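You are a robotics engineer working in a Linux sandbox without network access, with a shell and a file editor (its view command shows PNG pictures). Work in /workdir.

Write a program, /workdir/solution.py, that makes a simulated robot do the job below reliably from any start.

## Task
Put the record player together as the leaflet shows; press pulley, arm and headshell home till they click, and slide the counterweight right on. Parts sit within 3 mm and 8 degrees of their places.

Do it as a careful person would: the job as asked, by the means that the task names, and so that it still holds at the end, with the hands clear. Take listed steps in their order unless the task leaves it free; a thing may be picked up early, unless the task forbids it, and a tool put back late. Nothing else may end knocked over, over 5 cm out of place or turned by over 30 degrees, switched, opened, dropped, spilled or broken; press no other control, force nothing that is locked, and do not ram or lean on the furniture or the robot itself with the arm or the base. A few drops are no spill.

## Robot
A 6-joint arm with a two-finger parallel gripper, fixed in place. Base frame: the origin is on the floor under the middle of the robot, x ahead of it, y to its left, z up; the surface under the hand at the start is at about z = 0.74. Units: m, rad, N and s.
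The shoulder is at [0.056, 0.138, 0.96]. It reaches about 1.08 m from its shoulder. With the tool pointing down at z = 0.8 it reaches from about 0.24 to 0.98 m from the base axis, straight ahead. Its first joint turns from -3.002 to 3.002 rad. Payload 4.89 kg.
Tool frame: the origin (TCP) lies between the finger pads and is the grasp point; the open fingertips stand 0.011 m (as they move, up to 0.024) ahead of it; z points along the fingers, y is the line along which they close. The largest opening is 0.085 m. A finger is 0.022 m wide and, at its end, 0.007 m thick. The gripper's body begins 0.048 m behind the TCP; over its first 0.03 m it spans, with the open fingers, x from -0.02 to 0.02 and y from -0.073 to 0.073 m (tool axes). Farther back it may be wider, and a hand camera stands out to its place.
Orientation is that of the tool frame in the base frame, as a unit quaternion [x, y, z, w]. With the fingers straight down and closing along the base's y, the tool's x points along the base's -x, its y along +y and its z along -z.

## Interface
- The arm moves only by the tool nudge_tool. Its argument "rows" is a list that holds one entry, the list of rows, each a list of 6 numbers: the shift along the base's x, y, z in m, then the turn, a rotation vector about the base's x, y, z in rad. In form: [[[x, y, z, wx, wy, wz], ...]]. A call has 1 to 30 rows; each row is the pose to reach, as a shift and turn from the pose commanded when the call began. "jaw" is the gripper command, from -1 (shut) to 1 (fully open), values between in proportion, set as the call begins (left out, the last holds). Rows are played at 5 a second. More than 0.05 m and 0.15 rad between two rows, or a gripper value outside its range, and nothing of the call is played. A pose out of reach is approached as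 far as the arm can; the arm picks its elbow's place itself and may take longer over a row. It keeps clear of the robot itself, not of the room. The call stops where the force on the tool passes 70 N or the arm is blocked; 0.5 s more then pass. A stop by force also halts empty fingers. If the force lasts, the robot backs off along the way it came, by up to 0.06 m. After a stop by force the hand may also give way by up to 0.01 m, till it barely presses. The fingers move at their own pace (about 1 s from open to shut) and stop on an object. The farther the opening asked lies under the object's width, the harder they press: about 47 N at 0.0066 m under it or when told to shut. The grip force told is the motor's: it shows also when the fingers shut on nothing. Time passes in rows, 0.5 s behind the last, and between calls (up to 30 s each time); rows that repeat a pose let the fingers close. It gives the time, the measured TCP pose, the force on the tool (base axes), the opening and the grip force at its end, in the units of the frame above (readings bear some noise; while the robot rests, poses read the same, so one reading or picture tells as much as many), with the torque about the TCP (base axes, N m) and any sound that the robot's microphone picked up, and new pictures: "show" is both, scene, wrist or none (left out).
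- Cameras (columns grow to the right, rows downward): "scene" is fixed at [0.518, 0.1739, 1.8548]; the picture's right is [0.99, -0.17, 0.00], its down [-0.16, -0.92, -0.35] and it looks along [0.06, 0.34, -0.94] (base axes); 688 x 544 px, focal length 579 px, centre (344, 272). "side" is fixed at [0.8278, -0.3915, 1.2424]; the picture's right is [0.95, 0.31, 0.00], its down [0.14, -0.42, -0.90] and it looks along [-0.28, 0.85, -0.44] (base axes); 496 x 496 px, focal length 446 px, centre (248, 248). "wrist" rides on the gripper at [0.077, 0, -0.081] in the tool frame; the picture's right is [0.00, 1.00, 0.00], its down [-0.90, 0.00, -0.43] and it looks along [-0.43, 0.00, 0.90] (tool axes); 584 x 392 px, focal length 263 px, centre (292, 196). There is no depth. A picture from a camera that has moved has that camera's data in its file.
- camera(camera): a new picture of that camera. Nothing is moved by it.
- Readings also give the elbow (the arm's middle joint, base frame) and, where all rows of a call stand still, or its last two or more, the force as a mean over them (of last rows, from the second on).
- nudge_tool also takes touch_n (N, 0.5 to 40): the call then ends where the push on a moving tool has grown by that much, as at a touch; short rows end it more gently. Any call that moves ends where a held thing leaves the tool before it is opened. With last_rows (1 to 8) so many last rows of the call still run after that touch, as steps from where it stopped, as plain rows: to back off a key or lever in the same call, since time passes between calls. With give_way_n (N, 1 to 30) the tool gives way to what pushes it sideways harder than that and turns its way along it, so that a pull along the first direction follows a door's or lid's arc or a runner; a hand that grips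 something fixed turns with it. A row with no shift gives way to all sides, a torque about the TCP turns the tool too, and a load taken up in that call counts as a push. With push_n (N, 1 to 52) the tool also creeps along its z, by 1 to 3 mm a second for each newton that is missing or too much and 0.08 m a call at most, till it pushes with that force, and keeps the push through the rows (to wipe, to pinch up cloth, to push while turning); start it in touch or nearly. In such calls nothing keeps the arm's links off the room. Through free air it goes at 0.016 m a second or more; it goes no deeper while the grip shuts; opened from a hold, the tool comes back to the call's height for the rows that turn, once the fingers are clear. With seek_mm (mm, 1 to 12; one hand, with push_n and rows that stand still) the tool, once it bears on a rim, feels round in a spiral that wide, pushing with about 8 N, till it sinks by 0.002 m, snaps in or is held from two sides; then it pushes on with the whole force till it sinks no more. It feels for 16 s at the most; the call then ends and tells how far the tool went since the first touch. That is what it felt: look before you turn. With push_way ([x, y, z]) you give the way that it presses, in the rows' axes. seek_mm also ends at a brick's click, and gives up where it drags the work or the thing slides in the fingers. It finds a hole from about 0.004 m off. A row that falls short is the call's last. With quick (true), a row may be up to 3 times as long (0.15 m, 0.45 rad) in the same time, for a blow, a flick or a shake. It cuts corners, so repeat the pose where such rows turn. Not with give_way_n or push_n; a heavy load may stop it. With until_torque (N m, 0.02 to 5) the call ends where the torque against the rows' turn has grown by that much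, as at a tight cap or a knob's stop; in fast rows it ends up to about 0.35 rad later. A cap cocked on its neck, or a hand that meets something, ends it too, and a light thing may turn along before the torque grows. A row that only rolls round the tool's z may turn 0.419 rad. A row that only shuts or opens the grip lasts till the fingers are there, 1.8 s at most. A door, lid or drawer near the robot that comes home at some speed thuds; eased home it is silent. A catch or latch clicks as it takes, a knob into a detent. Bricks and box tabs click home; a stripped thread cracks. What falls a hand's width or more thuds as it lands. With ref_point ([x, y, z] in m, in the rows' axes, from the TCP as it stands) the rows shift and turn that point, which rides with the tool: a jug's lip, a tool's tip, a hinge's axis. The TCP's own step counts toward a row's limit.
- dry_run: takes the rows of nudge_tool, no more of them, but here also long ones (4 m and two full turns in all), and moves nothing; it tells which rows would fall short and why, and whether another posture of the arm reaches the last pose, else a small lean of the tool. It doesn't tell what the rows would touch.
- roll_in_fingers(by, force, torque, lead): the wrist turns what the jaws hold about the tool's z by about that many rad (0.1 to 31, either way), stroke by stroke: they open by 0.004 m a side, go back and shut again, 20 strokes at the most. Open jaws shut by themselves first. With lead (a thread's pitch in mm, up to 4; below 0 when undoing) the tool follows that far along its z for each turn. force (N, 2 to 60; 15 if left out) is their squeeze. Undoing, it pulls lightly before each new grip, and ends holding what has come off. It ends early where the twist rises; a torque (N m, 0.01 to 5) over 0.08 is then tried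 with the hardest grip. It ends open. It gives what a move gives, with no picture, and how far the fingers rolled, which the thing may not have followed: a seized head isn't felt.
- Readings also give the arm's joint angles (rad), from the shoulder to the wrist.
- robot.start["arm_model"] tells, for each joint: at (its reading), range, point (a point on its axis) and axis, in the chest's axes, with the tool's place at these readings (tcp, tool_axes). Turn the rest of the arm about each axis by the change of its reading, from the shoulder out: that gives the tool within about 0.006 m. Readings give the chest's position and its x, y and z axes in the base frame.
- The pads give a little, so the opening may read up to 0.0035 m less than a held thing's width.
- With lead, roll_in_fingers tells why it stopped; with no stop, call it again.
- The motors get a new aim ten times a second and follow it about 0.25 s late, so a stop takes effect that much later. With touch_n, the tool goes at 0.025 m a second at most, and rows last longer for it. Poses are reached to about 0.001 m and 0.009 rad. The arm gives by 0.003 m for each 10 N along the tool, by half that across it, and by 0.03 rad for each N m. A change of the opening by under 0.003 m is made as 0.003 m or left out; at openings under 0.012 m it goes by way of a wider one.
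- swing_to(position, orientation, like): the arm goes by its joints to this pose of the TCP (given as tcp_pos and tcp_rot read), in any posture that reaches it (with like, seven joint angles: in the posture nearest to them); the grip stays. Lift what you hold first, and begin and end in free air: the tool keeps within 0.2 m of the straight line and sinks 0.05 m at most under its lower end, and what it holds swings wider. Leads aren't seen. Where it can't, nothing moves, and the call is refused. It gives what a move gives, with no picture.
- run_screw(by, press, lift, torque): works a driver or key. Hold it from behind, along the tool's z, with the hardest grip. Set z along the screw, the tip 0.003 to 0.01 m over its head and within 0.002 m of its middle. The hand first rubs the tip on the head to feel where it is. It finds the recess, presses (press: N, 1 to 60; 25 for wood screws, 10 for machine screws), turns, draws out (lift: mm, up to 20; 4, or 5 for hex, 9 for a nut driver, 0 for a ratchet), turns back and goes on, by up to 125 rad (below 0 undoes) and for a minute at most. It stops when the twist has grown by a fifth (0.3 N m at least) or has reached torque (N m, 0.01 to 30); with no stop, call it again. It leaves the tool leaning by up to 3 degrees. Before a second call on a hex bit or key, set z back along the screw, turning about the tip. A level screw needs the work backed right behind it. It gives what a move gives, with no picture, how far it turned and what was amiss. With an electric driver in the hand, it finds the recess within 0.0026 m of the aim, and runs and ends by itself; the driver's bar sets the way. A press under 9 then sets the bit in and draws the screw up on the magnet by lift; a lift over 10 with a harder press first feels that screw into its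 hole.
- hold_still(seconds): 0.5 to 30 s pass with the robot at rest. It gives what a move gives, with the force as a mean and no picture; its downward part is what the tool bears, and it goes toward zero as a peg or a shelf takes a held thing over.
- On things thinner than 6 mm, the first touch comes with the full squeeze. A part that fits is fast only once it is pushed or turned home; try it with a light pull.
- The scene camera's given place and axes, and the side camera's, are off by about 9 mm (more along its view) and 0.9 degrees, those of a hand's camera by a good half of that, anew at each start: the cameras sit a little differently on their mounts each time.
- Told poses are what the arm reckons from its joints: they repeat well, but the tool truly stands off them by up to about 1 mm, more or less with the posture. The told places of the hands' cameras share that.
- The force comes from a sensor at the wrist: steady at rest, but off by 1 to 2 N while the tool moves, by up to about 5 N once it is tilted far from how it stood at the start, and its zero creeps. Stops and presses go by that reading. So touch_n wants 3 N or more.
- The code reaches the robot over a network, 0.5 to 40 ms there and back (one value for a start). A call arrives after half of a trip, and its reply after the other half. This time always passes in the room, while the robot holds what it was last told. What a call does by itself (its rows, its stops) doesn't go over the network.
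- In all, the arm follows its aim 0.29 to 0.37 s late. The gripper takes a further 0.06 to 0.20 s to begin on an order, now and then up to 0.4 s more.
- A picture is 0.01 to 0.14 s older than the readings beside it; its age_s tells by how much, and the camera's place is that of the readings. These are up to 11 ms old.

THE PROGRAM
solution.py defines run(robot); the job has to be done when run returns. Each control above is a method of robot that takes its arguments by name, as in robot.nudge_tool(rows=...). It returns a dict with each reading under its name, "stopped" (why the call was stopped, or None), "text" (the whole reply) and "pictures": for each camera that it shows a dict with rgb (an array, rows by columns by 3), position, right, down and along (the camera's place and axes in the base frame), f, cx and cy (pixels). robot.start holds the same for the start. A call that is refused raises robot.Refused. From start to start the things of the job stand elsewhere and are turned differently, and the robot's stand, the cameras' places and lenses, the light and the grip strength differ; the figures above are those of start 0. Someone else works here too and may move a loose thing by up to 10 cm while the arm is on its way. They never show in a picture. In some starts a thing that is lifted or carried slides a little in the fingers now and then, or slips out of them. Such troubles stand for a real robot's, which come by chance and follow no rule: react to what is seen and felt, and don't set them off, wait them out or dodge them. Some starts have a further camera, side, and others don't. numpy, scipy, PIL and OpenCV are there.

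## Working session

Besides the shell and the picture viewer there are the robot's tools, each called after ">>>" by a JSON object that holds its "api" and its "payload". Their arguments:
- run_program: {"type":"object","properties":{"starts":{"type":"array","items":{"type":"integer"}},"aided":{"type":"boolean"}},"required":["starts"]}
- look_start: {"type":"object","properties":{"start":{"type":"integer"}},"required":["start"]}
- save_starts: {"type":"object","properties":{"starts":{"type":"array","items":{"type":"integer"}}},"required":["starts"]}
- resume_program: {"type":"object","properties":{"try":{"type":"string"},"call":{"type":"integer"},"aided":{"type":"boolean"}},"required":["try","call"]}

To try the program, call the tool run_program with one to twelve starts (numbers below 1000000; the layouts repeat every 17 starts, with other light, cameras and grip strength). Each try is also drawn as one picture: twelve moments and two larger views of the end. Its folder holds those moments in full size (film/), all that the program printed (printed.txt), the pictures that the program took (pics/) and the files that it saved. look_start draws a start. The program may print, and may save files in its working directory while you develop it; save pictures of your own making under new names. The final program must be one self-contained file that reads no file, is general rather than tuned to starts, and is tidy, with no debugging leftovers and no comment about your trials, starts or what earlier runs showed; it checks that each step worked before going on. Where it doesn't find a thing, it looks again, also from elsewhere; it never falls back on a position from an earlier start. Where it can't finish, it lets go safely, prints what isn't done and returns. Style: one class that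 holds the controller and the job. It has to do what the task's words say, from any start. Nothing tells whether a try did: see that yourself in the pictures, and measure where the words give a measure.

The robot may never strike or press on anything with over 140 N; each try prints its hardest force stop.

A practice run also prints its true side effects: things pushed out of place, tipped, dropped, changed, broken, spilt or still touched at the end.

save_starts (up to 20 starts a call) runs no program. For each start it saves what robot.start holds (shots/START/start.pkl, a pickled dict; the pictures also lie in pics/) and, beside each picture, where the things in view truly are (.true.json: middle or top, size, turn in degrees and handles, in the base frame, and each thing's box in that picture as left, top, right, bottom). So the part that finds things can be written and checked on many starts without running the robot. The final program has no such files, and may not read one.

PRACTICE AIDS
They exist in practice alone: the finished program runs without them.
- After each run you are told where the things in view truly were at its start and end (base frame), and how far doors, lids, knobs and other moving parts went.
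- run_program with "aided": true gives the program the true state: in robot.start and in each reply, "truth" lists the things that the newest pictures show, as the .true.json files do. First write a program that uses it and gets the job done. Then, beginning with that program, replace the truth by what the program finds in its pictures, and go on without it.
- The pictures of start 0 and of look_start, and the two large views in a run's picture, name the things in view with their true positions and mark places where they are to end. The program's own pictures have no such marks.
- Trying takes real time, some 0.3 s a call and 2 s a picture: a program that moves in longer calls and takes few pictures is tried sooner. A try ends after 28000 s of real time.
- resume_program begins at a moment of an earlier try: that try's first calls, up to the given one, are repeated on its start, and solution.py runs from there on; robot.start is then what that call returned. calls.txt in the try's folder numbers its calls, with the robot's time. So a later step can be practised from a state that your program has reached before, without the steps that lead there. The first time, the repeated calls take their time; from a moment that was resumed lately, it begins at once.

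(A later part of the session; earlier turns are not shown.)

```bash
cd /workdir; cat src/30_search.py src/40_plan.py
```

```text
    # ------------------------------------------------------------------ recognising

    @staticmethod
    def tints(image):
        red, green, blue = cv2.split(np.log(image + 4))
        return np.dstack([red - green, green - blue, green])

    def balance(self, views):
        """Takes the commonest greyish tint in the pictures as the table's."""
        tints = np.vstack([self.tints(view.image)[view.free & (view.image[..., 1] > 35)] for view in views])
        counts, reds, greens = np.histogram2d(tints[:, 0], tints[:, 1], 120, [(-0.25, 0.3), (-0.25, 0.35)])
        row, column = np.unravel_index(cv2.GaussianBlur(counts, (0, 0), 2).argmax(), counts.shape)
        self.grey = np.float32([reds[row:row + 2].mean(), greens[column:column + 2].mean(), 0])

    @staticmethod
    def grain(image):
        """Each pixel's edge direction as a doubled angle, with a length that nears 1 at a clear edge."""
        logs = np.atleast_3d(np.log(image + 20))
        across, down = (np.atleast_3d(cv2.Scharr(logs, cv2.CV_32F, *order)) / 32 for order in ((1, 0), (0, 1)))
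        doubled = np.dstack([(across ** 2 - down ** 2).sum(-1), 2 * (across * down).sum(-1)])
        return doubled / (np.linalg.norm(doubled, axis=-1, keepdims=True) + 0.035 ** 2)

    def interpret(self, view):
        """Adds to a view its edges and, for each pixel, how likely each material is."""
        if hasattr(view, "paints"):
            return
        table = np.float32(list(PAINTS.values()))
        offsets = (self.tints(view.image) - self.grey)[:, :, None] - table[:, :3]
        misfit = np.square(offsets[..., 0] / table[:, 3]) + np.square(offsets[..., 1] / table[:, 4])
        plain = (misfit[..., :3] < 1.5) & view.free[..., None]
        exposure = np.median(offsets[..., :3, 2][plain] if plain.sum() > 500 else offsets[..., 0, 2])
        misfit += np.square((offsets[..., 2] - exposure) / table[:, 5])
        odds = (1 + misfit / 9) ** -6 / table[:, 3:].prod(1)
        odds /= odds.sum(-1, keepdims=True) + 0.5
        odds[..., PAINT["metal"]] += odds[..., PAINT["cream"]] + odds[..., PAINT["table"]]
        grain = self.grain(view.image)
        busy = np.minimum(1, 2.5 * cv2.GaussianBlur(np.linalg.norm(grain, axis=-1) ** 2 * view.free, (0, 0), 6))
        view.paints = np.dstack([odds, busy]) * view.free[..., None]
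        view.edges = np.dstack([grain, np.ones_like(busy)]) * view.free[..., None]

    def overhead(self, views, height, pitch):
        """Materials and edges of all views, laid onto a level plane and averaged."""
        xs, ys = (np.arange(*span, pitch, dtype=np.float32) for span in WORKSPACE)
        total, count = np.zeros((len(ys), len(xs), len(PAINT) + 2), np.float32), np.zeros((len(ys), len(xs), 1), np.float32)
        for view in views:
            self.interpret(view)
            eye = self.camera_pose(view)[:3, 3]
            columns, rows = np.flatnonzero(abs(xs - eye[0]) < 0.55), np.flatnonzero(abs(ys - eye[1]) < 0.55)
            patch = slice(rows[0], rows[-1] + 1), slice(columns[0], columns[-1] + 1)
            points = np.stack(np.meshgrid(xs[columns], ys[rows], [height]), -1)[:, :, 0]
            pixels = np.float32(self.project(view, points))
            paints, image, free = (cv2.remap(cv2.GaussianBlur(layer, (0, 0), pitch / (5 * MM)), pixels, None, cv2.INTER_LINEAR)
                                   for layer in (view.paints, view.image, np.float32(view.free)))
            weight = (cv2.erode(free, np.ones((3, 3))) > 0.99) * np.exp(-np.square((points - eye)[..., :2] / 0.3).sum(-1))
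            total[patch] += np.dstack([paints, self.grain(image)]) * np.float32(weight[..., None])
            count[patch] += weight[..., None]
        return total / (count + 0.005)

    def map_table(self, views):
        """Notes, on a 1 cm grid, how far the table top reaches and how much bare room there is round each place."""
        bare = cv2.medianBlur(np.uint8(self.overhead(views, self.table, 0.01)[..., PAINT["table"]] > 0.25), 3)
        self.bare = 0.01 * cv2.distanceTransform(bare, cv2.DIST_L2, 3)
        _, labels, sizes, _ = cv2.connectedComponentsWithStats(np.uint8(self.bare > 0.015))
        wide = (sizes[labels, cv2.CC_STAT_AREA] > 150) & (labels > 0)
        self.table_top = np.ones_like(bare)
        if wide.sum() > 1500:
            self.table_top = cv2.dilate(cv2.fillConvexPoly(0 * bare, cv2.convexHull(cv2.findNonZero(np.uint8(wide))), 1), np.ones((9, 9)))
        x, y = np.meshgrid(*(np.arange(*span, 0.01, dtype=np.float32) for span in WORKSPACE))
        self.table_top[abs(np.hypot(x - self.shoulder[0], y - self.shoulder[1]) - 0.69) > 0.35] = 0

    def from_above(self, name, pose, pitch):
        """Weights for the overhead maps that favour this part, in this pose, on a plain background."""
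        half = int(self.models[name].size / 2 / pitch) + 6
        grid = np.mgrid[-half:half + 1, -half:half + 1][::-1].reshape(2, -1).T * pitch
        eye = apply(pose, self.models[name].middle) + 100 * Z
        which = self.cast(name, apply(inv(pose), eye), np.c_[grid, np.full(len(grid), -100)] @ pose[:3, :3])[1]
        which = which.reshape(2 * half + 1, -1)
        inside = np.uint8(which >= 0)
        around = cv2.dilate(inside, np.ones((9, 9))) - cv2.dilate(inside, np.ones((3, 3)))
        weights = np.eye(len(PAINT))[[PAINT[solid.colour] for solid in SOLIDS[name]]][which] * inside[..., None]
        weights[..., PAINT["metal"]] *= 0.3
        weights /= weights.sum()
        ground = -0.5 * weights.sum((0, 1))
        ground[PAINT["metal"]] = 0
        ground[:1 if self.models[name].size > 0.22 else 3] += 0.5
        rims = self.grain(cv2.GaussianBlur(np.float32(which + 1) * 100, (0, 0), 0.6))
        return np.float32(np.dstack([weights + ground * around[..., None] / around.sum(),
                                     rims / np.linalg.norm(rims, axis=-1).sum()]))

    def orientations(self, name, leans, step):
        """The part at each lean, turned about the vertical in steps that move its ends by about step."""
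        span = 90 if name in SPOKED else 360
        for lean in leans:
            count = 1 if name in ROUND and lean % 180 == 0 else int(span * DEG * self.models[name].size / 2 / step)
            for yaw in np.arange(count) * span / count:
                yield turn(yaw * DEG * Z) @ turn(lean * DEG * Y) @ shift(-self.models[name].middle)

    def rested(self, name, pose):
        """The pose raised or lowered until the part lies on the table or on one of the large things."""
        points = apply(pose, self.models[name].skin)
        ground = np.full(len(points), self.table)
        for other in ("tray", "plinth", "platter", "mat"):
            if other in self.poses and self.models[other].size > self.models[name].size + 0.03:
                slab, local = SOLIDS[other][0], apply(inv(self.poses[other]), points)[:, :2]
                over = np.hypot(*local.T) < slab.radius if slab.radius else (abs(local) < slab.high[:2]).all(1)
                ground[over] = np.maximum(ground[over], self.poses[other][2, 3] + slab.high[2] + (2 * MM if other == "plinth" else 0))
        return shift((ground - points[:, 2]).max() * Z) @ pose

    def proposals(self, name, views, rise):
        """The places at which the part, seen from above in its usual posture, fits best, with their scores."""
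        model = self.models[name]
        pitch = np.clip(model.size / 55, 2.5 * MM, 8 * MM)
        poses = list(self.orientations(name, POSTURES.get(name, (0,))[:1], 3.5 * pitch))
        top = np.percentile(apply(poses[0], model.skin)[:, 2] - apply(poses[0], model.skin)[:, 2].min(), 65)
        height = self.table + (rise or (STAND if name in SPOKED else 0 if model.size > 0.22 else 0.007)) + min(top, 0.06)
        maps = cv2.split(self.overhead(views, height, pitch))
        places = np.stack(np.meshgrid(*(np.arange(*span, pitch, dtype=np.float32) for span in WORKSPACE), [height]), -1)[:, :, 0]
        best, choice = np.zeros(maps[0].shape), np.zeros(maps[0].shape, int)
        for index, pose in enumerate(poses):
            score = sum(cv2.filter2D(layer, -1, weights) for layer, weights in zip(maps, cv2.split(self.from_above(name, pose, pitch)))
                        if abs(weights).sum() > 0.03)
            if name == "leaflet":
                score *= self.faces_robot(pose, places)
            choice[score > best], best = index, np.maximum(score, best)
        if name != "leaflet":
            best *= cv2.resize(self.table_top, best.shape[::-1], interpolation=cv2.INTER_NEAREST)
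        found = []
        while len(found) < 6 and best.max() > 0:
            row, column = np.unravel_index(best.argmax(), best.shape)
            if name == "arm" or not self.taken(places[row, column], name):
                found.append((self.rested(name, shift(places[row, column]) @ poses[choice[row, column]]), best[row, column]))
            cv2.circle(best, (int(column), int(row)), int(max(0.02, model.size / 4) / pitch), -1, -1)
        return found

    def faces_robot(self, pose, places):
        """Whether the leaflet, turned as in the pose, stands at these places so as to be read by the robot."""
        return unit((places - self.shoulder)[..., :2]) @ pose[:2, 1] > np.cos(30 * DEG)

    def taken(self, place, name):
        """Whether the place lies in, or right under, something that is known and that nothing lies on."""
        for other, pose in self.poses.items():
            if other != name:
                which = self.cast(other, apply(inv(pose), place + Z), [-Z @ pose[:3, :3]])[1][0]
                if which >= (other in ("plinth", "tray") + SPOKED and self.models[name].size < 0.22):
                    return True
        return False

    def likeness(self, name, pose, views, shifts=np.zeros((1, 3))):
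        """How well edges and colours agree with the part at the pose, for each of some small shifts."""
        model = self.models[name]
        middle = apply(pose, model.middle)
        skin = model.middle + 0.92 * (model.skin - model.middle)[np.linspace(0, len(model.skin) - 1, 90).astype(int)]
        stride = int(np.ceil(len(model.edges) / 200))
        edge_sum = edge_count = paint_sum = paint_count = shown = 1e-6
        for view in views:
            self.interpret(view)
            slides = (self.project(view, middle + shifts) - self.project(view, middle))[:, None]
            _, pixels, normals = self.outline(name, pose, view, stride)
            eye = apply(inv(pose), self.camera_pose(view)[:3, 3])
            depth, which = self.cast(name, eye, skin - eye)
            met = apply(pose, eye + np.minimum(depth, 1)[:, None] * (skin - eye))
            which[~self.in_sight(name, pose, apply(pose, eye), met)] = -1
            if not len(pixels) or (which < 0).all():
                continue
            edges = cv2.remap(view.edges, np.float32(pixels + slides), None, cv2.INTER_LINEAR)
            edge_sum += edges[..., 0] @ (normals[:, 0] ** 2 - normals[:, 1] ** 2) + edges[..., 1] @ (2 * normals.prod(1))
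            edge_count += edges[..., 2].sum(1) + edges[..., 2].mean(1) * len(model.edges) / stride / 2
            column, row = np.moveaxis(np.rint(self.project(view, apply(pose, skin[which >= 0])) + slides).astype(int), -1, 0)
            row, column = row.clip(0, view.free.shape[0] - 1), column.clip(0, view.free.shape[1] - 1)
            paints = np.array([PAINT[solid.colour] for solid in SOLIDS[name]])[which[which >= 0]]
            weights = np.where(paints == PAINT["metal"], 0.3, 1.0)
            paint_sum += view.paints[row, column, paints] @ weights
            paint_count += view.free[row, column] @ weights
            shown += edges[..., 2].mean(1)
        return (1.2 * edge_sum / edge_count + 0.4 * paint_sum / paint_count) * np.minimum(1, shown / 1.2)

    def match(self, name, guesses, views, reach):
        """The best fit of the part near any of the guessed poses, and its likeness."""
        step = max(reach / 10, 1.5 * MM)
        shifts = np.mgrid[-reach:reach + 1e-6:step, -reach:reach + 1e-6:step, 0:1].reshape(3, -1).T
        ranked = []
        for guess in guesses:
            scores = self.likeness(name, guess, views, shifts)
            ranked.append((scores.max(), shift(shifts[scores.argmax()]) @ guess))
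        ranked.sort(key=lambda entry: -entry[0])
        rise, lean = (0.005, 0.15) if name in POSTURES else (0.005, 0.005) if name in SPOKED or not self.calibrated else (1e-4, 1e-4)
        fits = [self.refine(name, pose, views, [0.005, 0.005, rise, lean, lean, 0.15], (4, 3, 2, 1.5, 1.5)) for _, pose in ranked[:5]]
        return max(((pose, self.likeness(name, pose, views)[0]) for pose in fits), key=lambda entry: entry[1])

    def guesses(self, name, place):
        """Every way in which the part could lie with its middle over the place."""
        step = np.clip(self.models[name].size / 25, 5 * MM, 12 * MM)
        poses = [self.rested(name, shift(place) @ pose) for pose in self.orientations(name, POSTURES.get(name, (0,)), step)]
        if name == "leaflet":
            poses = [pose for pose in poses if self.faces_robot(pose, place)] or poses
        if name == "arm" and name in self.brought:
            pivoted = [self.seat_pose(name) @ turn(yaw * DEG * Z) for yaw in range(0, 360, 8)]
            poses += [pose for pose in pivoted if np.linalg.norm((apply(pose, self.models[name].middle) - place)[:2]) < 0.04]
        if name in SPOKED:
            poses += [shift((self.table + STAND - pose[2, 3]) * Z) @ pose for pose in poses]
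        return poses + [pose for pose in self.homes(name) if np.linalg.norm((apply(pose, self.models[name].middle) - place)[:2]) < 0.04]

    def homes(self, name):
        """The part's pose in its holder on the tray and, once it has been brought there, in its seat."""
        poses = [self.poses["tray"] @ HOLDERS[name]] if name in HOLDERS and "tray" in self.poses else []
        return poses + ([self.seat_pose(name)] if name in self.brought else [])

    def best_views(self, name, pose, views, most=3):
        """The views that show most of the part, and largest."""
        points = apply(pose, self.models[name].skin[::7])
        worth = [self.usable(view, self.project(view, points)).mean() ** 2 / np.linalg.norm(view.told[:3, 3] - points.mean(0))
                 for view in views]
        return [views[index] for index in np.argsort(worth)[::-1][:most] if worth[index] > 0]

    def bore_down(self, pose, views):
        """How clearly the pictures show the pulley's bore at its foot and none at its top; below 0 for the reverse."""
        around = np.arange(12) * 30 * DEG
        circle, evidence = np.c_[np.cos(around), np.sin(around), 0 * around], 0.0
        for view, (height, side) in itertools.product(views, ((0, -1), (0.014, 1))):
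            facing = side * unit(apply(inv(pose), self.camera_pose(view)[:3, 3]) - height * Z)[2]
            pixels = self.project(view, apply(pose, np.vstack([1.3 * MM * circle, 4.7 * MM * circle]) + height * Z))
            if facing > 0.35 and self.usable(view, pixels).all():
< truncated lines 223-232 >
...ame in ROUND and abs(up[2]) < 0.7:
            own = unit(up * [1, 1, 0])
        if angle_between(up, own) > 3 * DEG + 4 * MM / model.size or (name == "arm" and not own[2]):
            return pose, likeness
        level = aligned(centred, own, Z) @ shift(-model.middle)
        lying = self.rested(name, level)
        rests = abs(lying[2, 3] - level[2, 3]) < 2 * MM
        level = self.refine(name, lying if rests else level, views, [0.002, 0.002, 5e-5 if rests else 0.002, 1e-4, 1e-4, 0.1], (2, 1.5, 1.5))
        level_likeness = self.likeness(name, level, views)[0]
        return (level, level_likeness) if level_likeness > likeness - 0.05 else (pose, likeness)
    # ------------------------------------------------------------------ reach and room

    def joints(self, tools):
        """The six joint angles for tool poses, with NaN where the arm cannot or should not go."""
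        axis = tools[..., :3, 2]
        x, y, z = np.moveaxis(tools[..., :3, 3] - 0.242 * axis - self.shoulder, -1, 0)
        with np.errstate(invalid="ignore"):
            pan = np.arctan2(y, x) - np.arcsin(0.134 / np.hypot(x, y))
            out, side = np.stack([np.cos(pan), np.sin(pan), 0 * pan], -1), np.stack([-np.sin(pan), np.cos(pan), 0 * pan], -1)
            pitch = np.arctan2(-(axis * out).sum(-1), -axis[..., 2])
            far, high = np.sqrt(x * x + y * y - 0.134 ** 2) - 0.1 * np.cos(pitch), z + 0.1 * np.sin(pitch)
            elbow = np.arccos((far ** 2 + high ** 2 - 0.425 ** 2 - 0.392 ** 2) / (2 * 0.425 * 0.392))
            lift = np.arctan2(far, high) - np.arctan2(0.392 * np.sin(elbow), 0.425 + 0.392 * np.cos(elbow))
            roll = np.arctan2((tools[..., :3, 0] * side).sum(-1), (tools[..., :3, 1] * side).sum(-1))
            angles = np.stack([pan, lift, elbow, pitch, np.arccos((axis * side).sum(-1)), roll], -1)
            inner = np.interp(np.arctan2(y, x) / DEG, (-60, -40, 40, 60, 100), (0.37, 0.29, 0.29, 0.39, 0.45))
            fine = (elbow > 0.22) & (far > 0.19) & (np.hypot(x, y) > inner) & (abs(roll) < 2.98) & (abs(pan) < 2.5)
        return np.where(fine[..., None], angles, np.nan)

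    @staticmethod
    def tool_turn(angles):
        pan, _, _, pitch, yaw, roll = angles
        return turn(pan * Z) @ turn(pitch * Y) @ turn((90 * DEG - yaw) * X) @ DOWN @ turn(roll * Z)

    def within_reach(self, tool):
        """The tool pose, moved toward or away from the robot as little as is needed to reach it."""
        out = unit((tool[:3, 3] - self.shoulder) * [1, 1, 0])
        tools = np.array([shift(out * step * sign) @ tool for step in np.arange(0, 0.3, 0.005) for sign in (-1, 1)])
        reached = np.isfinite(self.joints(tools)[:, 0])
        return tools[reached.argmax()]

    @staticmethod
    def fingertip(width):
        """How far the fingertips stand ahead of the tool's origin at this opening."""
        return np.sqrt(0.0575 ** 2 - (width / 2 - 0.0057) ** 2) - 0.033

    def hand(self, width):
        """Boxes, in the tool frame, round the fingers at this opening, the gripper's body and the camera."""
        half, tip = width / 2 / MM, self.fingertip(width) / MM
        finger = [((-11, 11), (half, half + 7.5), (tip - 37, tip)), ((-11, 11), (half, half + 15), (tip - 45, tip - 21)),
                  ((-14, 14), (half, half + 25), (tip - 52, tip - 36)), ((-14, 14), (half, half + 33), (tip - 64, tip - 43)),
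                  ((-21, 21), (0, max(half + 33, 63)), (-80, -47)), ((-21, 21), (0, 73), (-105, -60))]
        boxes = finger + [(xs, (-ys[1], -ys[0]), zs) for xs, ys, zs in finger]
        boxes += [((-50, 42), (-42, 42), (-150, -76)), ((42, 112), (-28, 28), (-130, -66))]
        return [block(*box, "black") for box in boxes]

    def hand_points(self, width):
        key = round(width, 4)
        if key not in self.hands:
            self.hands[key] = np.vstack([self.surface(box, 4 * MM if box.high[2] > 0 else 16 * MM) for box in self.hand(width)])
        return self.hands[key]

    def distance(self, name, pose, points):
        """Each point's distance from the part; it is negative inside."""
        result = np.full(points.shape[:-1], np.inf)
        for solid in SOLIDS[name]:
            local = apply(inv(pose @ solid.frame), points)
            beyond = np.maximum(solid.low - local, local - solid.high)
            if solid.radius:
                beyond = np.stack([np.hypot(local[..., 0], local[..., 1]) - solid.radius, beyond[..., 2]], -1)
            apart = np.linalg.norm(np.maximum(beyond, 0), axis=-1) + np.minimum(beyond.max(-1), 0)
            result = np.minimum(result, np.maximum(apart, self.window_depth(local)) if name in SPOKED else apart)
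        return result

    def room(self, points, skip=(), limit=0.03):
        """Each point's distance from the table and from all known things, counted up to the limit."""
        result = np.minimum(points[..., 2] - self.table, limit)
        for name, pose in self.poses.items():
            if name not in skip:
                model = self.models[name]
                local = apply(inv(pose), points)
                near = ((local > model.skin.min(0) - limit) & (local < model.skin.max(0) + limit)).all(-1)
                if near.any():
                    result[near] = np.minimum(result[near], self.distance(name, pose, points[near]))
        return result

    def clearance(self, tools, points, skip=(), limit=0.03):
        """For each tool pose, the least room round points of the tool frame and round the wrist."""
        world = np.einsum("nij,pj->npi", tools[:, :3, :3], points) + tools[:, None, :3, 3]
        pan, _, _, pitch = np.nan_to_num(self.joints(tools)).T[:4]
        wrist = tools[:, :3, 3] - 0.242 * tools[:, :3, 2]
        knuckle = wrist - 0.1 * np.c_[np.cos(pan) * np.cos(pitch), np.sin(pan) * np.cos(pitch), -np.sin(pitch)]
        links = np.stack([wrist + 0.06 * tools[:, :3, 2], wrist, knuckle, knuckle - 0.13 * np.c_[-np.sin(pan), np.cos(pan), 0 * pan]], 1)
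        return np.minimum(self.room(world, skip, limit).min(1), self.room(links, skip, limit + 0.07).min(1) - 0.07)

    # ------------------------------------------------------------------ grips

    def grips(self, name):
        """All ways to hold the part: the tool pose in the part's frame, the width held, and a cost."""
        if name not in self.grip_lists:
            grips = []
            for line in HANDLES[name]:
                along = np.linspace(-line.length / 2, line.length / 2, 25)
                tip = self.fingertip(line.width)
                slants = range(0, 360, 5 if name in SPOKED else 15) if len(line.spins) < 3 else (90, 270)
                for slant, aside, past in itertools.product(slants, np.arange(-12, 13, 3) * MM, np.arange(-4, 17, 1.5) * MM):
                    tool = turn(slant * DEG * Y) @ DOWN @ shift(aside, 0, past - tip)
                    local = apply(inv(tool), along[:, None] * Z)
                    hold = np.clip(np.minimum(PAD - abs(local[:, 0]), tip - local[:, 2]) / (3 * MM), 0, 1)
                    share = hold.mean() * line.length / min(line.length, 0.014)
                    if share > 0.2:
                        for spin in line.spins:
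                            frame = line.frame @ turn(spin * DEG * Z)
                            lever = np.linalg.norm(frame[:3, 3] - self.models[name].middle * (name != "arm"))
                            cost = 1.2 * max(0, 1 - share) + 20 * abs(aside) + 8 * abs(past - 0.006) + 6 * lever
                            if line.width < THIN:
                                pivot_hidden = inv(frame @ tool)[0, 3] < 0
                                cost += 1.5 * max(0, 1 - past / 0.006) ** 2 + 1.5 * pivot_hidden
                            grips.append((frame @ tool, line.width, cost))
            self.grip_lists[name] = [np.array(column) for column in zip(*grips)]
        return self.grip_lists[name]

    def alikes(self, name, pose):
        """The poses that differ from this one only by the part's symmetry."""
        if name in ROUND:
            level = np.cross(Z, pose[:3, 2])
            if np.linalg.norm(level) > 0.02:
                pose = aligned(pose, Y, level) if pose[:3, 1] @ level > 0 else aligned(pose, Y, -level)
        count = 24 if name in ROUND else 4 if name in SPOKED else 1
        return np.array([pose @ turn(2 * np.pi * index / count * Z) for index in range(count)])

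    def effort(self, tools, widths):
        """A cost for the arm's posture; it is infinite out of reach, at a steep slant or in the table."""
        angles = self.joints(tools)
        slant = np.arccos(np.clip(-tools[..., 2, 2], -1, 1))
        lowest = tools[..., 2, 3] + tools[..., 2, 2] * self.fingertip(widths) - PAD * abs(tools[..., 2, 0])
        cost = 0.9 * slant + 0.5 * slant ** 2 + 0.08 * abs(angles[..., 5]) + 2 * np.maximum(0, 0.45 - angles[..., 2])
        cost += np.maximum(0, abs(angles[..., 5]) - 2.6)
        for failed in self.shunned:
            apart = (tools - failed)[..., :3, :] / [0.4, 0.4, 0.4, 0.015]
            cost += 1.2 * np.exp(-np.square(apart).sum((-1, -2)))
        return np.where(np.isfinite(cost) & (slant < 62 * DEG) & (lowest > self.table + 0.8 * MM), cost, np.inf)

    def stance(self, name, poses, grip, width, efforts):
        """The best of the poses to hold the part in by this grip: the cost, that pose and the fingers' opening."""
        order = np.argsort(efforts)[:np.isfinite(efforts).sum()]
        poses, efforts = poses[order], efforts[order]
        shut = self.clearance(poses @ grip, self.hand_points(width), (name,), 0.008)
        best = np.inf, None, None
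        for gap in (0.008, 0.005, 0.003, 0.002):
            points, viable = self.hand_points(width + 2 * gap), shut > 0.8 * MM
            if viable.any() and self.distance(name, np.eye(4), apply(grip, points)).min() > 1.2 * MM:
                free = np.minimum(shut[viable], self.clearance(poses[viable] @ grip, points, (name,), 0.008))
                costs = np.where(free > 0.8 * MM, efforts[viable] + 0.6 * np.exp(-free / 0.002) + 0.0012 / gap - 0.15, np.inf)
                if costs.min() < best[0]:
                    best = costs.min(), poses[viable][costs.argmin()], width + 2 * gap
            if best[0] < efforts[0] + 0.1:
                break
        return best

    def carry_plan(self, name, start, goal, patience=120):
        """The best grip with which the part can be both taken at start and left at goal, if there is one."""
        grips, widths, costs = self.grips(name)
        ends = [self.alikes(name, pose) for pose in (start, goal)]
        efforts = [self.effort(poses @ grips[:, None], widths[:, None]) for poses in ends]
        bounds = costs + efforts[0].min(1) + efforts[1].min(1)
        best = SimpleNamespace(cost=np.inf)
        for index in np.argsort(bounds)[:patience]:
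            if bounds[index] >= best.cost - 0.03:
                break
            first, take, opening = self.stance(name, ends[0], grips[index], widths[index], efforts[0][index])
            if costs[index] + first + efforts[1][index].min() < best.cost:
                second, leave, release = self.stance(name, ends[1], grips[index], widths[index], efforts[1][index])
                if costs[index] + first + second < best.cost:
                    best = SimpleNamespace(cost=costs[index] + first + second, grip=grips[index], width=widths[index],
                                           take=take, opening=opening, leave=leave, release=release)
        return best if np.isfinite(best.cost) else None

    def free_spots(self, name):
        """Bare places on the table, handy to the arm, at which the part can be put down."""
        spots = []
        for radius, azimuth in itertools.product(np.arange(0.4, 0.8, 0.03), np.arange(-70, 110, 4) * DEG):
            spot = np.array([self.shoulder[0] + radius * np.cos(azimuth), self.shoulder[1] + radius * np.sin(azimuth), self.table])
            column, row = ((spot[:2] - np.array(WORKSPACE)[:, 0]) / 0.01).round().astype(int)
            if 0 <= row < self.bare.shape[0] and 0 <= column < self.bare.shape[1]:
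                others = [np.linalg.norm(apply(pose, self.models[other].skin)[:, :2] - spot[:2], axis=1).min()
                          for other, pose in self.poses.items() if other != name]
                spots.append((min(self.bare[row, column], 0.14, *others) - 0.2 * abs(radius - 0.58), spot))
        chosen = []
        for _, spot in sorted(spots, key=lambda entry: -entry[0]):
            if len(chosen) < 3 and all(np.linalg.norm(spot - other) > 0.1 for other in chosen):
                chosen.append(spot)
        return chosen

    def stopovers(self, name):
        """Groups of poses in which the part can be left to be taken anew, the more useful ones first."""
        if name == "arm":
            yield [shift(SEATS[name].short * Z) @ self.seat_pose(name) @ turn(yaw * DEG * Z) for yaw in range(30, 301, 30)], True
        leans = {"arm": (90, -90), "counterweight": (90, 0), "pulley": (0, 90), "headshell": (0, 90, -90),
                 "hub": (0, 45), "weight": (0, 105)}.get(name, (0,))
        for lean, spot in itertools.product(leans, self.free_spots(name)):
            facing = heading(spot - self.shoulder)
            yaws = (0,) if name in ROUND and lean == 0 else range(0, 360, 45)
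            poses = [shift(spot) @ turn((facing + yaw * DEG) * Z) @ turn(lean * DEG * Y) @ shift(-self.models[name].middle) for yaw in yaws]
            poses = [self.rested(name, pose) for pose in poses]
            yield [pose for pose in poses if self.room(apply(pose, self.models[name].skin) + 0.02 * Z, (name,)).min() > 0.019], False

    def next_move(self, name):
        """How to carry the part to its seat or, failing that, to a place from where that is easier."""
        start, goal = self.poses[name], shift(-SEATS[name].short * self.way_in(name)) @ self.seat_pose(name)
        plan = self.carry_plan(name, start, goal)
        if plan:
            return plan, True
        for last in (True, False):
            for poses, in_seat in self.stopovers(name):
                plans = []
                for pose in poses:
                    turned = angle_between(pose[:3, 2], start[:3, 2]) > 0.6
                    drop = 3 * MM if name in ROUND and turned else 0
                    there = (last or turned) and self.carry_plan(name, start, shift(drop * Z) @ pose, 60)
                    onward = there and (not last or self.carry_plan(name, pose, goal, 30))
                    if onward:
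                        plans.append((there.cost + (onward.cost if last else 0), there))
                if plans:
                    return min(plans, key=lambda entry: entry[0])[1], in_seat
        raise Impasse(f"there is no way to grip the {name}")

    def seat_pose(self, name):
        return self.poses[SEATS[name].on] @ SEATS[name].pose

    def way_in(self, name):
        return self.poses[SEATS[name].on][:3, :3] @ SEATS[name].way
```

```bash
cd /workdir; cat src/50_move.py
```

```text
    # ------------------------------------------------------------------ moving

    def note(self, reply):
        self.tool = shift(reply["tcp_pos"]) @ turn(Rotation.from_quat(reply["tcp_rot"]).as_rotvec())
        self.width, self.force = reply["grip_width"], np.array(reply["force"])
        if self.fitting and re.search("heard:.*(snap|click)", reply["text"]):
            self.clicked.add(self.fitting)
        return reply

    def nudge(self, rows, **options):
        """One call of the arm; it also notices when the held part is gone."""
        try:
            reply = self.note(self.robot.nudge_tool(rows=[np.asarray(rows, float).tolist()], **options))
            if self.held and reply["stopped"] and "touch_n" not in options:
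                self.note(self.robot.hold_still(seconds=1.0))
        except self.robot.Refused as refusal:
            raise Setback(f"a move was refused: {refusal}") from refusal
        if self.held and self.width < self.held_width - 4 * MM:
            name, self.held = self.held, None
            self.poses[name] = self.rested(name, self.tool @ inv(self.grip))
            self.dropped.add(name)
            raise Setback(f"the {name} slipped out of the fingers")
        return reply

    def follow(self, tools, step=0.04, **options):
        """Takes the tool along straight lines through the poses; returns why it stopped early, if it did."""
        rows, last = [], self.tool
        for tool in tools:
            twist = twist_between(last, tool)
            count = int(max(np.linalg.norm(twist[:3]) / step, np.linalg.norm(twist[3:]) / 0.12)) + 1
            rows += [twisted(last, twist * (index + 1) / count) for index in range(count)]
            last = tool
        for first in range(0, len(rows), 22):
            batch = rows[first:first + 22]
            reply = self.nudge([twist_between(self.tool, row) for row in batch], **options)
            if reply["stopped"]:
                return reply["stopped"]
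            if not options and np.linalg.norm(self.tool[:3, 3] - batch[-1][:3, 3]) > 0.008:
                return "it fell short"
        return None

    def move(self, *tools):
        """A move through free air, ending at rest."""
        why = self.follow([*tools, tools[-1]])
        if why:
            raise Setback(f"a move was stopped: {why}")

    def carried_points(self):
        points = self.hand_points(round(self.width / 0.005) * 0.005)
        return np.vstack([points, apply(inv(self.grip), self.models[self.held].skin)]) if self.held else points

    def travel(self, goal):
        """Up, round the robot at the least height that clears everything, and down to the goal."""
        ends = np.array([self.within_reach(self.tool), goal])
        angles, offsets = self.joints(ends), ends[:, :3, 3] - self.shoulder
        if not np.isfinite(angles[1, 0]):
            raise Setback("the place is out of reach")
        for roll in (0.3, -0.3):
            if not np.isfinite(angles[0, 0]):
                angles[0] = self.joints(self.within_reach(self.tool @ turn(roll * Z)))
        angles[0] = np.where(np.isfinite(angles[0]), angles[0], angles[1])
        radii, azimuths = np.hypot(*offsets.T[:2]), heading(offsets.T)
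        count = int(max(np.linalg.norm(np.diff(offsets, axis=0)) / 0.035, abs(np.diff(angles[:, [0, 3, 4, 5]], axis=0)).max() / 0.1)) + 2
        level = []
        for share in np.linspace(0, 1, count):
            mix = np.array([1 - share, share])
            level.append(shift(self.shoulder * [1, 1, 0] + mix @ radii * np.array([np.cos(mix @ azimuths), np.sin(mix @ azimuths), 0]))
                         @ self.tool_turn(mix @ angles))
        for height in np.arange(min(ends[:, 2, 3].max(), 1.2), 1.22, 0.02):
            path = np.array([self.within_reach(shift(height * Z) @ tool) for tool in level])
            if self.clearance(path, self.carried_points(), (self.held,)).min() > 0.014:
                break
        self.move(path[0], *path, path[-1], goal)

    def set_jaws(self, width, rows=1):
        self.nudge(np.zeros((rows, 6)), jaw=float(np.clip(2 * width / OPEN - 1, -1, 1)))

    def creep(self, tool, force, step=2 * MM):
        """Moves slowly toward the pose until the tool bears on something; returns how far short it is."""
        way = unit(tool[:3, 3] - self.tool[:3, 3])
        self.follow([tool], step, touch_n=force)
        return (tool[:3, 3] - self.tool[:3, 3]) @ way

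    def push(self, way, force, rows=8, **options):
        self.nudge(np.zeros((rows, 6)), push_n=force, push_way=way.tolist(), **options)

    def ease_off(self, way):
        """Takes the strain out of the arm after a push."""
        for _ in range(3):
            if -self.force @ way < 4:
                break
            self.nudge([np.r_[way * (self.force @ way) * 0.28 * MM, 0, 0, 0]] * 2)

    # ------------------------------------------------------------------ looking

    def picture(self):
        shot = self.robot.camera(camera="wrist")["pictures"]["wrist"]
        axes = Rotation.from_matrix(np.column_stack([shot["right"], shot["down"], shot["along"]]))
        view = SimpleNamespace(told=shift(shot["position"]) @ turn(axes.as_rotvec()), slack=np.zeros(3), tool=self.tool,
                               focal=shot["f"], centre=np.array([shot["cx"], shot["cy"]]) - 0.5,
                               image=cv2.GaussianBlur(np.float32(shot["rgb"]), (0, 0), 0.6))
        view.free = self.uncovered(view, self.hand(self.width)[:-2], 5 if self.calibrated else 31)
        return view

    def uncovered(self, view, boxes, margin):
        """The pixels that lie clear of the picture's border and of these boxes of the hand."""
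        covered = np.ones(view.image.shape[:2], np.uint8)
        covered[2:-2, 2:-2] = 0
        for box in boxes:
            corners = np.array(list(itertools.product(*zip(box.low, box.high))))
            pixels = self.project(view, apply(view.tool, corners)).clip(-3000, 3000)
            cv2.fillConvexPoly(covered, cv2.convexHull(np.int32(np.rint(pixels))), 1)
        return cv2.dilate(covered, np.ones((margin, margin))) == 0

    def in_free_air(self, tool, room):
        """The tool pose, raised until there is this much room round the hand and what it holds."""
        for _ in range(30):
            tool = self.within_reach(tool)
            if self.clearance(tool[None], self.carried_points(), (self.held,), 0.04)[0] > room:
                break
            tool = shift(0.01 * Z) @ tool
        return tool

    def viewpoint(self, target, distance, yaw=0.0, slant=0.0, aside=(0, 0)):
        """A tool pose from which the camera sees the target; the yaw counts from facing outward."""
        frame = turn((heading(target - self.shoulder) + yaw) * Z)
        tool = frame @ turn(-slant * Y) @ DOWN
        tool[:3, 3] = target + apply(frame, [*aside, 0]) - apply(tool, LENS + distance * GAZE)
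        return self.in_free_air(tool, 0.03)

    def look_as_held(self, tool, target, asides):
        """Pictures of the target with the hand turned as in the pose, so that the arm's small errors cancel."""
        level = shift(target - tool[:3, 3]) @ tool
        return self.look_from([self.in_free_air(level @ shift(-0.03, aside, -0.075), 0.016) for aside in asides])

    def look_from(self, tools):
        views = []
        for tool in tools:
            self.travel(tool)
            views.append(self.picture())
        return views

    def survey(self, lap):
        """Pictures of the whole table in two arcs; each further lap looks from other places."""
        tools = []
        for radius, height, slant, step, sign in ((0.5, 1.15, 0.2, 32, -1), (0.76, 1.11, 0, 23, 1)):
            for azimuth in np.arange(-52 + 0.4 * (lap % 2) * step, 92, step)[::sign] * DEG:
                frame = shift(self.shoulder * [1, 1, 0]) @ turn(azimuth * Z)
                lower = 0.1 * min(lap, 1) * (radius < 0.6)
                tools.append(self.within_reach(frame @ shift(radius + lower, 0, height - 1.5 * lower) @ turn(slant * Y) @ DOWN))
        return self.look_from(tools)

    def inspect(self, name, rough):
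        """Looks closely at the part from two or three sides; returns its best fit there, the likeness and the views."""
        model = self.models[name]
        place, distance = apply(rough, model.middle), np.clip(0.14 + 0.6 * model.size, 0.165, 0.3)
        tools = [self.viewpoint(place, distance, aside=aside * distance) for aside in np.array([(0.15, 0.42), (0.15, -0.42), (-0.1, 0)])]
        tools[:2] = sorted(tools[:2], key=lambda tool: np.linalg.norm(twist_between(self.tool, tool)[:3]))
        views = self.look_from(tools[:2])
        pose, likeness = self.match(name, [rough], views, 0.006)
        if likeness < SURE:
            views += self.look_from(tools[2:])
            pose, likeness = self.match(name, self.guesses(name, place) + [pose], views, 0.02)
        if name == "pulley" and likeness > 0.4:
            pose, likeness = self.tell_ends_apart(pose, views)
        return *self.settled(name, pose, likeness, views), views

    def tell_ends_apart(self, pose, views):
        """Finds at which end the pulley's bore is, if need be by looking along it; returns the fit and its likeness."""
        middle = self.models["pulley"].middle
        if abs(pose[2, 2]) < 0.5:
            place = apply(pose, middle)
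            yaw = (heading(pose[:3, 2]) - heading(place - self.shoulder) + np.pi / 2) % np.pi - np.pi / 2
            for side in (yaw, yaw - np.sign(yaw) * np.pi):
                views += self.look_from([self.viewpoint(place, 0.17, np.clip(side, -2.6, 2.6), 0.3)])
                pose = self.match("pulley", [pose], views, 0.003)[0]
                if abs(self.bore_down(pose, views)) > 0.12:
                    break
        if self.bore_down(pose, views) < 0:
            pose = pose @ shift(middle) @ turn(np.pi * Y) @ shift(-middle)
        return self.match("pulley", [pose], views, 0.0015)

    def search(self, name, views, rise=0):
        """Likely poses of the part with their likeness, the most likely first, judged by distant views."""
        found = []
        for pose, score in [(pose, 1.3) for pose in self.homes(name)] + self.proposals(name, views, rise):
            near = self.best_views(name, pose, views, 5 if name == "leaflet" else 3)
            if near:
                for reach in (0.08, 0.03, 0.012) if name == "leaflet" else (0.02,):
                    pose, likeness = self.match(name, self.guesses(name, apply(pose, self.models[name].middle)), near, reach)
                if likeness > 0.35:
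                    found.append((likeness + 0.5 * score, pose, likeness))
                if likeness > SURE and score > 1:
                    break
        return [entry[1:] for entry in sorted(found, key=lambda entry: -entry[0])]

    def spot(self, name, views, least):
        """Notes the most likely pose of the part in distant views, if its likeness is at least this; returns whether it is."""
        for pose, likeness in self.search(name, views)[:1]:
            if likeness > least:
                self.poses[name] = pose
        return name in self.poses

    def find(self, name):
        """Makes sure where the part is by a close look, searching ever wider if it is not where it was."""
        self.set_jaws(OPEN)
        last = self.poses.get(name)
        if last is not None:
            if self.confirm(name, [(last, 1)]):
                return
            place = apply(last, self.models[name].middle)
            views = self.look_from([self.viewpoint(place, 0.3, aside=0.08 * np.array(aside)) for aside in ((1, 1), (1, -1), (-1, -1), (-1, 1))])
            if self.comb(name, views, 2):
                return
        if not any(self.comb(name, self.survey(lap), 4) for lap in range(2)):
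            raise Impasse(f"the {name} is not to be seen")

    def comb(self, name, views, most):
        """Seeks the part in distant views, on the table and on the plinth, and has a close look at what turns up."""
        rises = (0, 0.045, 0.087) if name in self.brought or name in self.dropped else (0,)
        found = [self.search(name, views, rise) for rise in rises]
        found.sort(key=lambda entries: -entries[0][1] if entries else 0)
        return any(self.confirm(name, entries[:most]) for entries in found)

    def confirm(self, name, found):
        """Looks closely at these places in turn until the part is seen at one; returns whether it was."""
        for rough, _ in found:
            pose, likeness, views = self.inspect(name, rough)
            if likeness > LIKENESS:
                self.place_base(name, pose)
                self.review_neighbours(name, views)
                return True
        return False

    def review_neighbours(self, name, views):
        """Measures anew the loose things round the part; those that are no longer there come into doubt."""
        points = apply(self.poses[name], self.models[name].skin)
        for other, pose in self.poses.items():
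            if other not in (name, "plinth", "leaflet", *self.done) and self.distance(other, pose, points).min() < 0.04:
                pose = self.refine(other, pose, views, [0.0007, 0.0007, 0.0002, 0.001, 0.001, 0.004], (3, 2, 1.5, 1.5))
                if self.agreement(other, pose, views) > 0.25:
                    self.poses[other] = pose
                else:
                    self.doubted.add(other)

    def take_stock(self):
        """Surveys the table, sets the camera right on the plinth, and notes where everything lies."""
        for lap in range(3):
            views, self.poses = self.survey(lap), {}
            self.balance(views)
            self.map_table(views)
            if self.spot("plinth", views, 0.4) and self.spot("leaflet", views, 0.4) and self.set_camera():
                break
        else:
            raise Impasse("the plinth or the leaflet is not to be seen")
        self.spot("leaflet", views, 0.4)
        names = ("tray", "platter", "mat", "hub", "idler", "weight", "arm", "counterweight", "headshell", "pulley")
        for name in [name for name in names if not self.spot(name, views, LIKENESS + 0.07)]:
            if not self.comb(name, views, 4):
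                self.doubted.add(name)

    def set_camera(self):
        """Calibrates the camera on the plinth, seen from all round; returns whether that worked."""
        rough, self.mount = self.poses["plinth"], np.eye(4)
        views = self.look_from([self.viewpoint(rough[:3, 3] + 0.05 * Z, *view) for view in (
            (0.27, 0, -0.2), (0.25, 1.4, 0.1), (0.22, 2.6, -0.1), (0.22, 0, 0.3), (0.2, -1.4, 0), (0.25, -2.6, 0.2))])
        rough = max((self.sighting(rough @ turn(yaw * Z), view) for yaw in (0, np.pi) for view in views[:2]), key=lambda entry: entry[1])[0]
        plinth = self.calibrate(rough, [self.sighting(rough, view)[0] for view in views], views)
        self.calibrated = sum(self.agreement("plinth", plinth, [view]) > 0.5 for view in views) >= 5
        if self.calibrated:
            self.poses["plinth"], self.table = plinth, plinth[2, 3]
        else:
            self.mount = np.eye(4)
        return self.calibrated

    def sighting(self, rough, view):
        """Where the plinth seems to be in one view of a camera that is not yet set right, and how well that fits."""
        shifts, ranked = np.mgrid[-40:41:1.6, -40:41:1.6, 0:1].reshape(3, -1).T * MM, []
        for rise, yaw in itertools.product(np.arange(-20, 21, 4) * MM, np.arange(-2, 3) * 1.2 * DEG):
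            guess = shift(rise * Z) @ rough @ turn(yaw * Z)
            scores = self.likeness("plinth", guess, [view], shifts)
            ranked.append((scores.max(), shift(shifts[scores.argmax()]) @ guess))
        fits = [self.refine("plinth", guess, [view], [0.01, 0.01, 0.01, 0.015, 0.015, 0.03], (5, 4, 3, 2, 1.5))
                for _, guess in sorted(ranked, key=lambda entry: -entry[0])[:4]]
        return max(((pose, self.agreement("plinth", pose, [view])) for pose in fits), key=lambda entry: entry[1])
```

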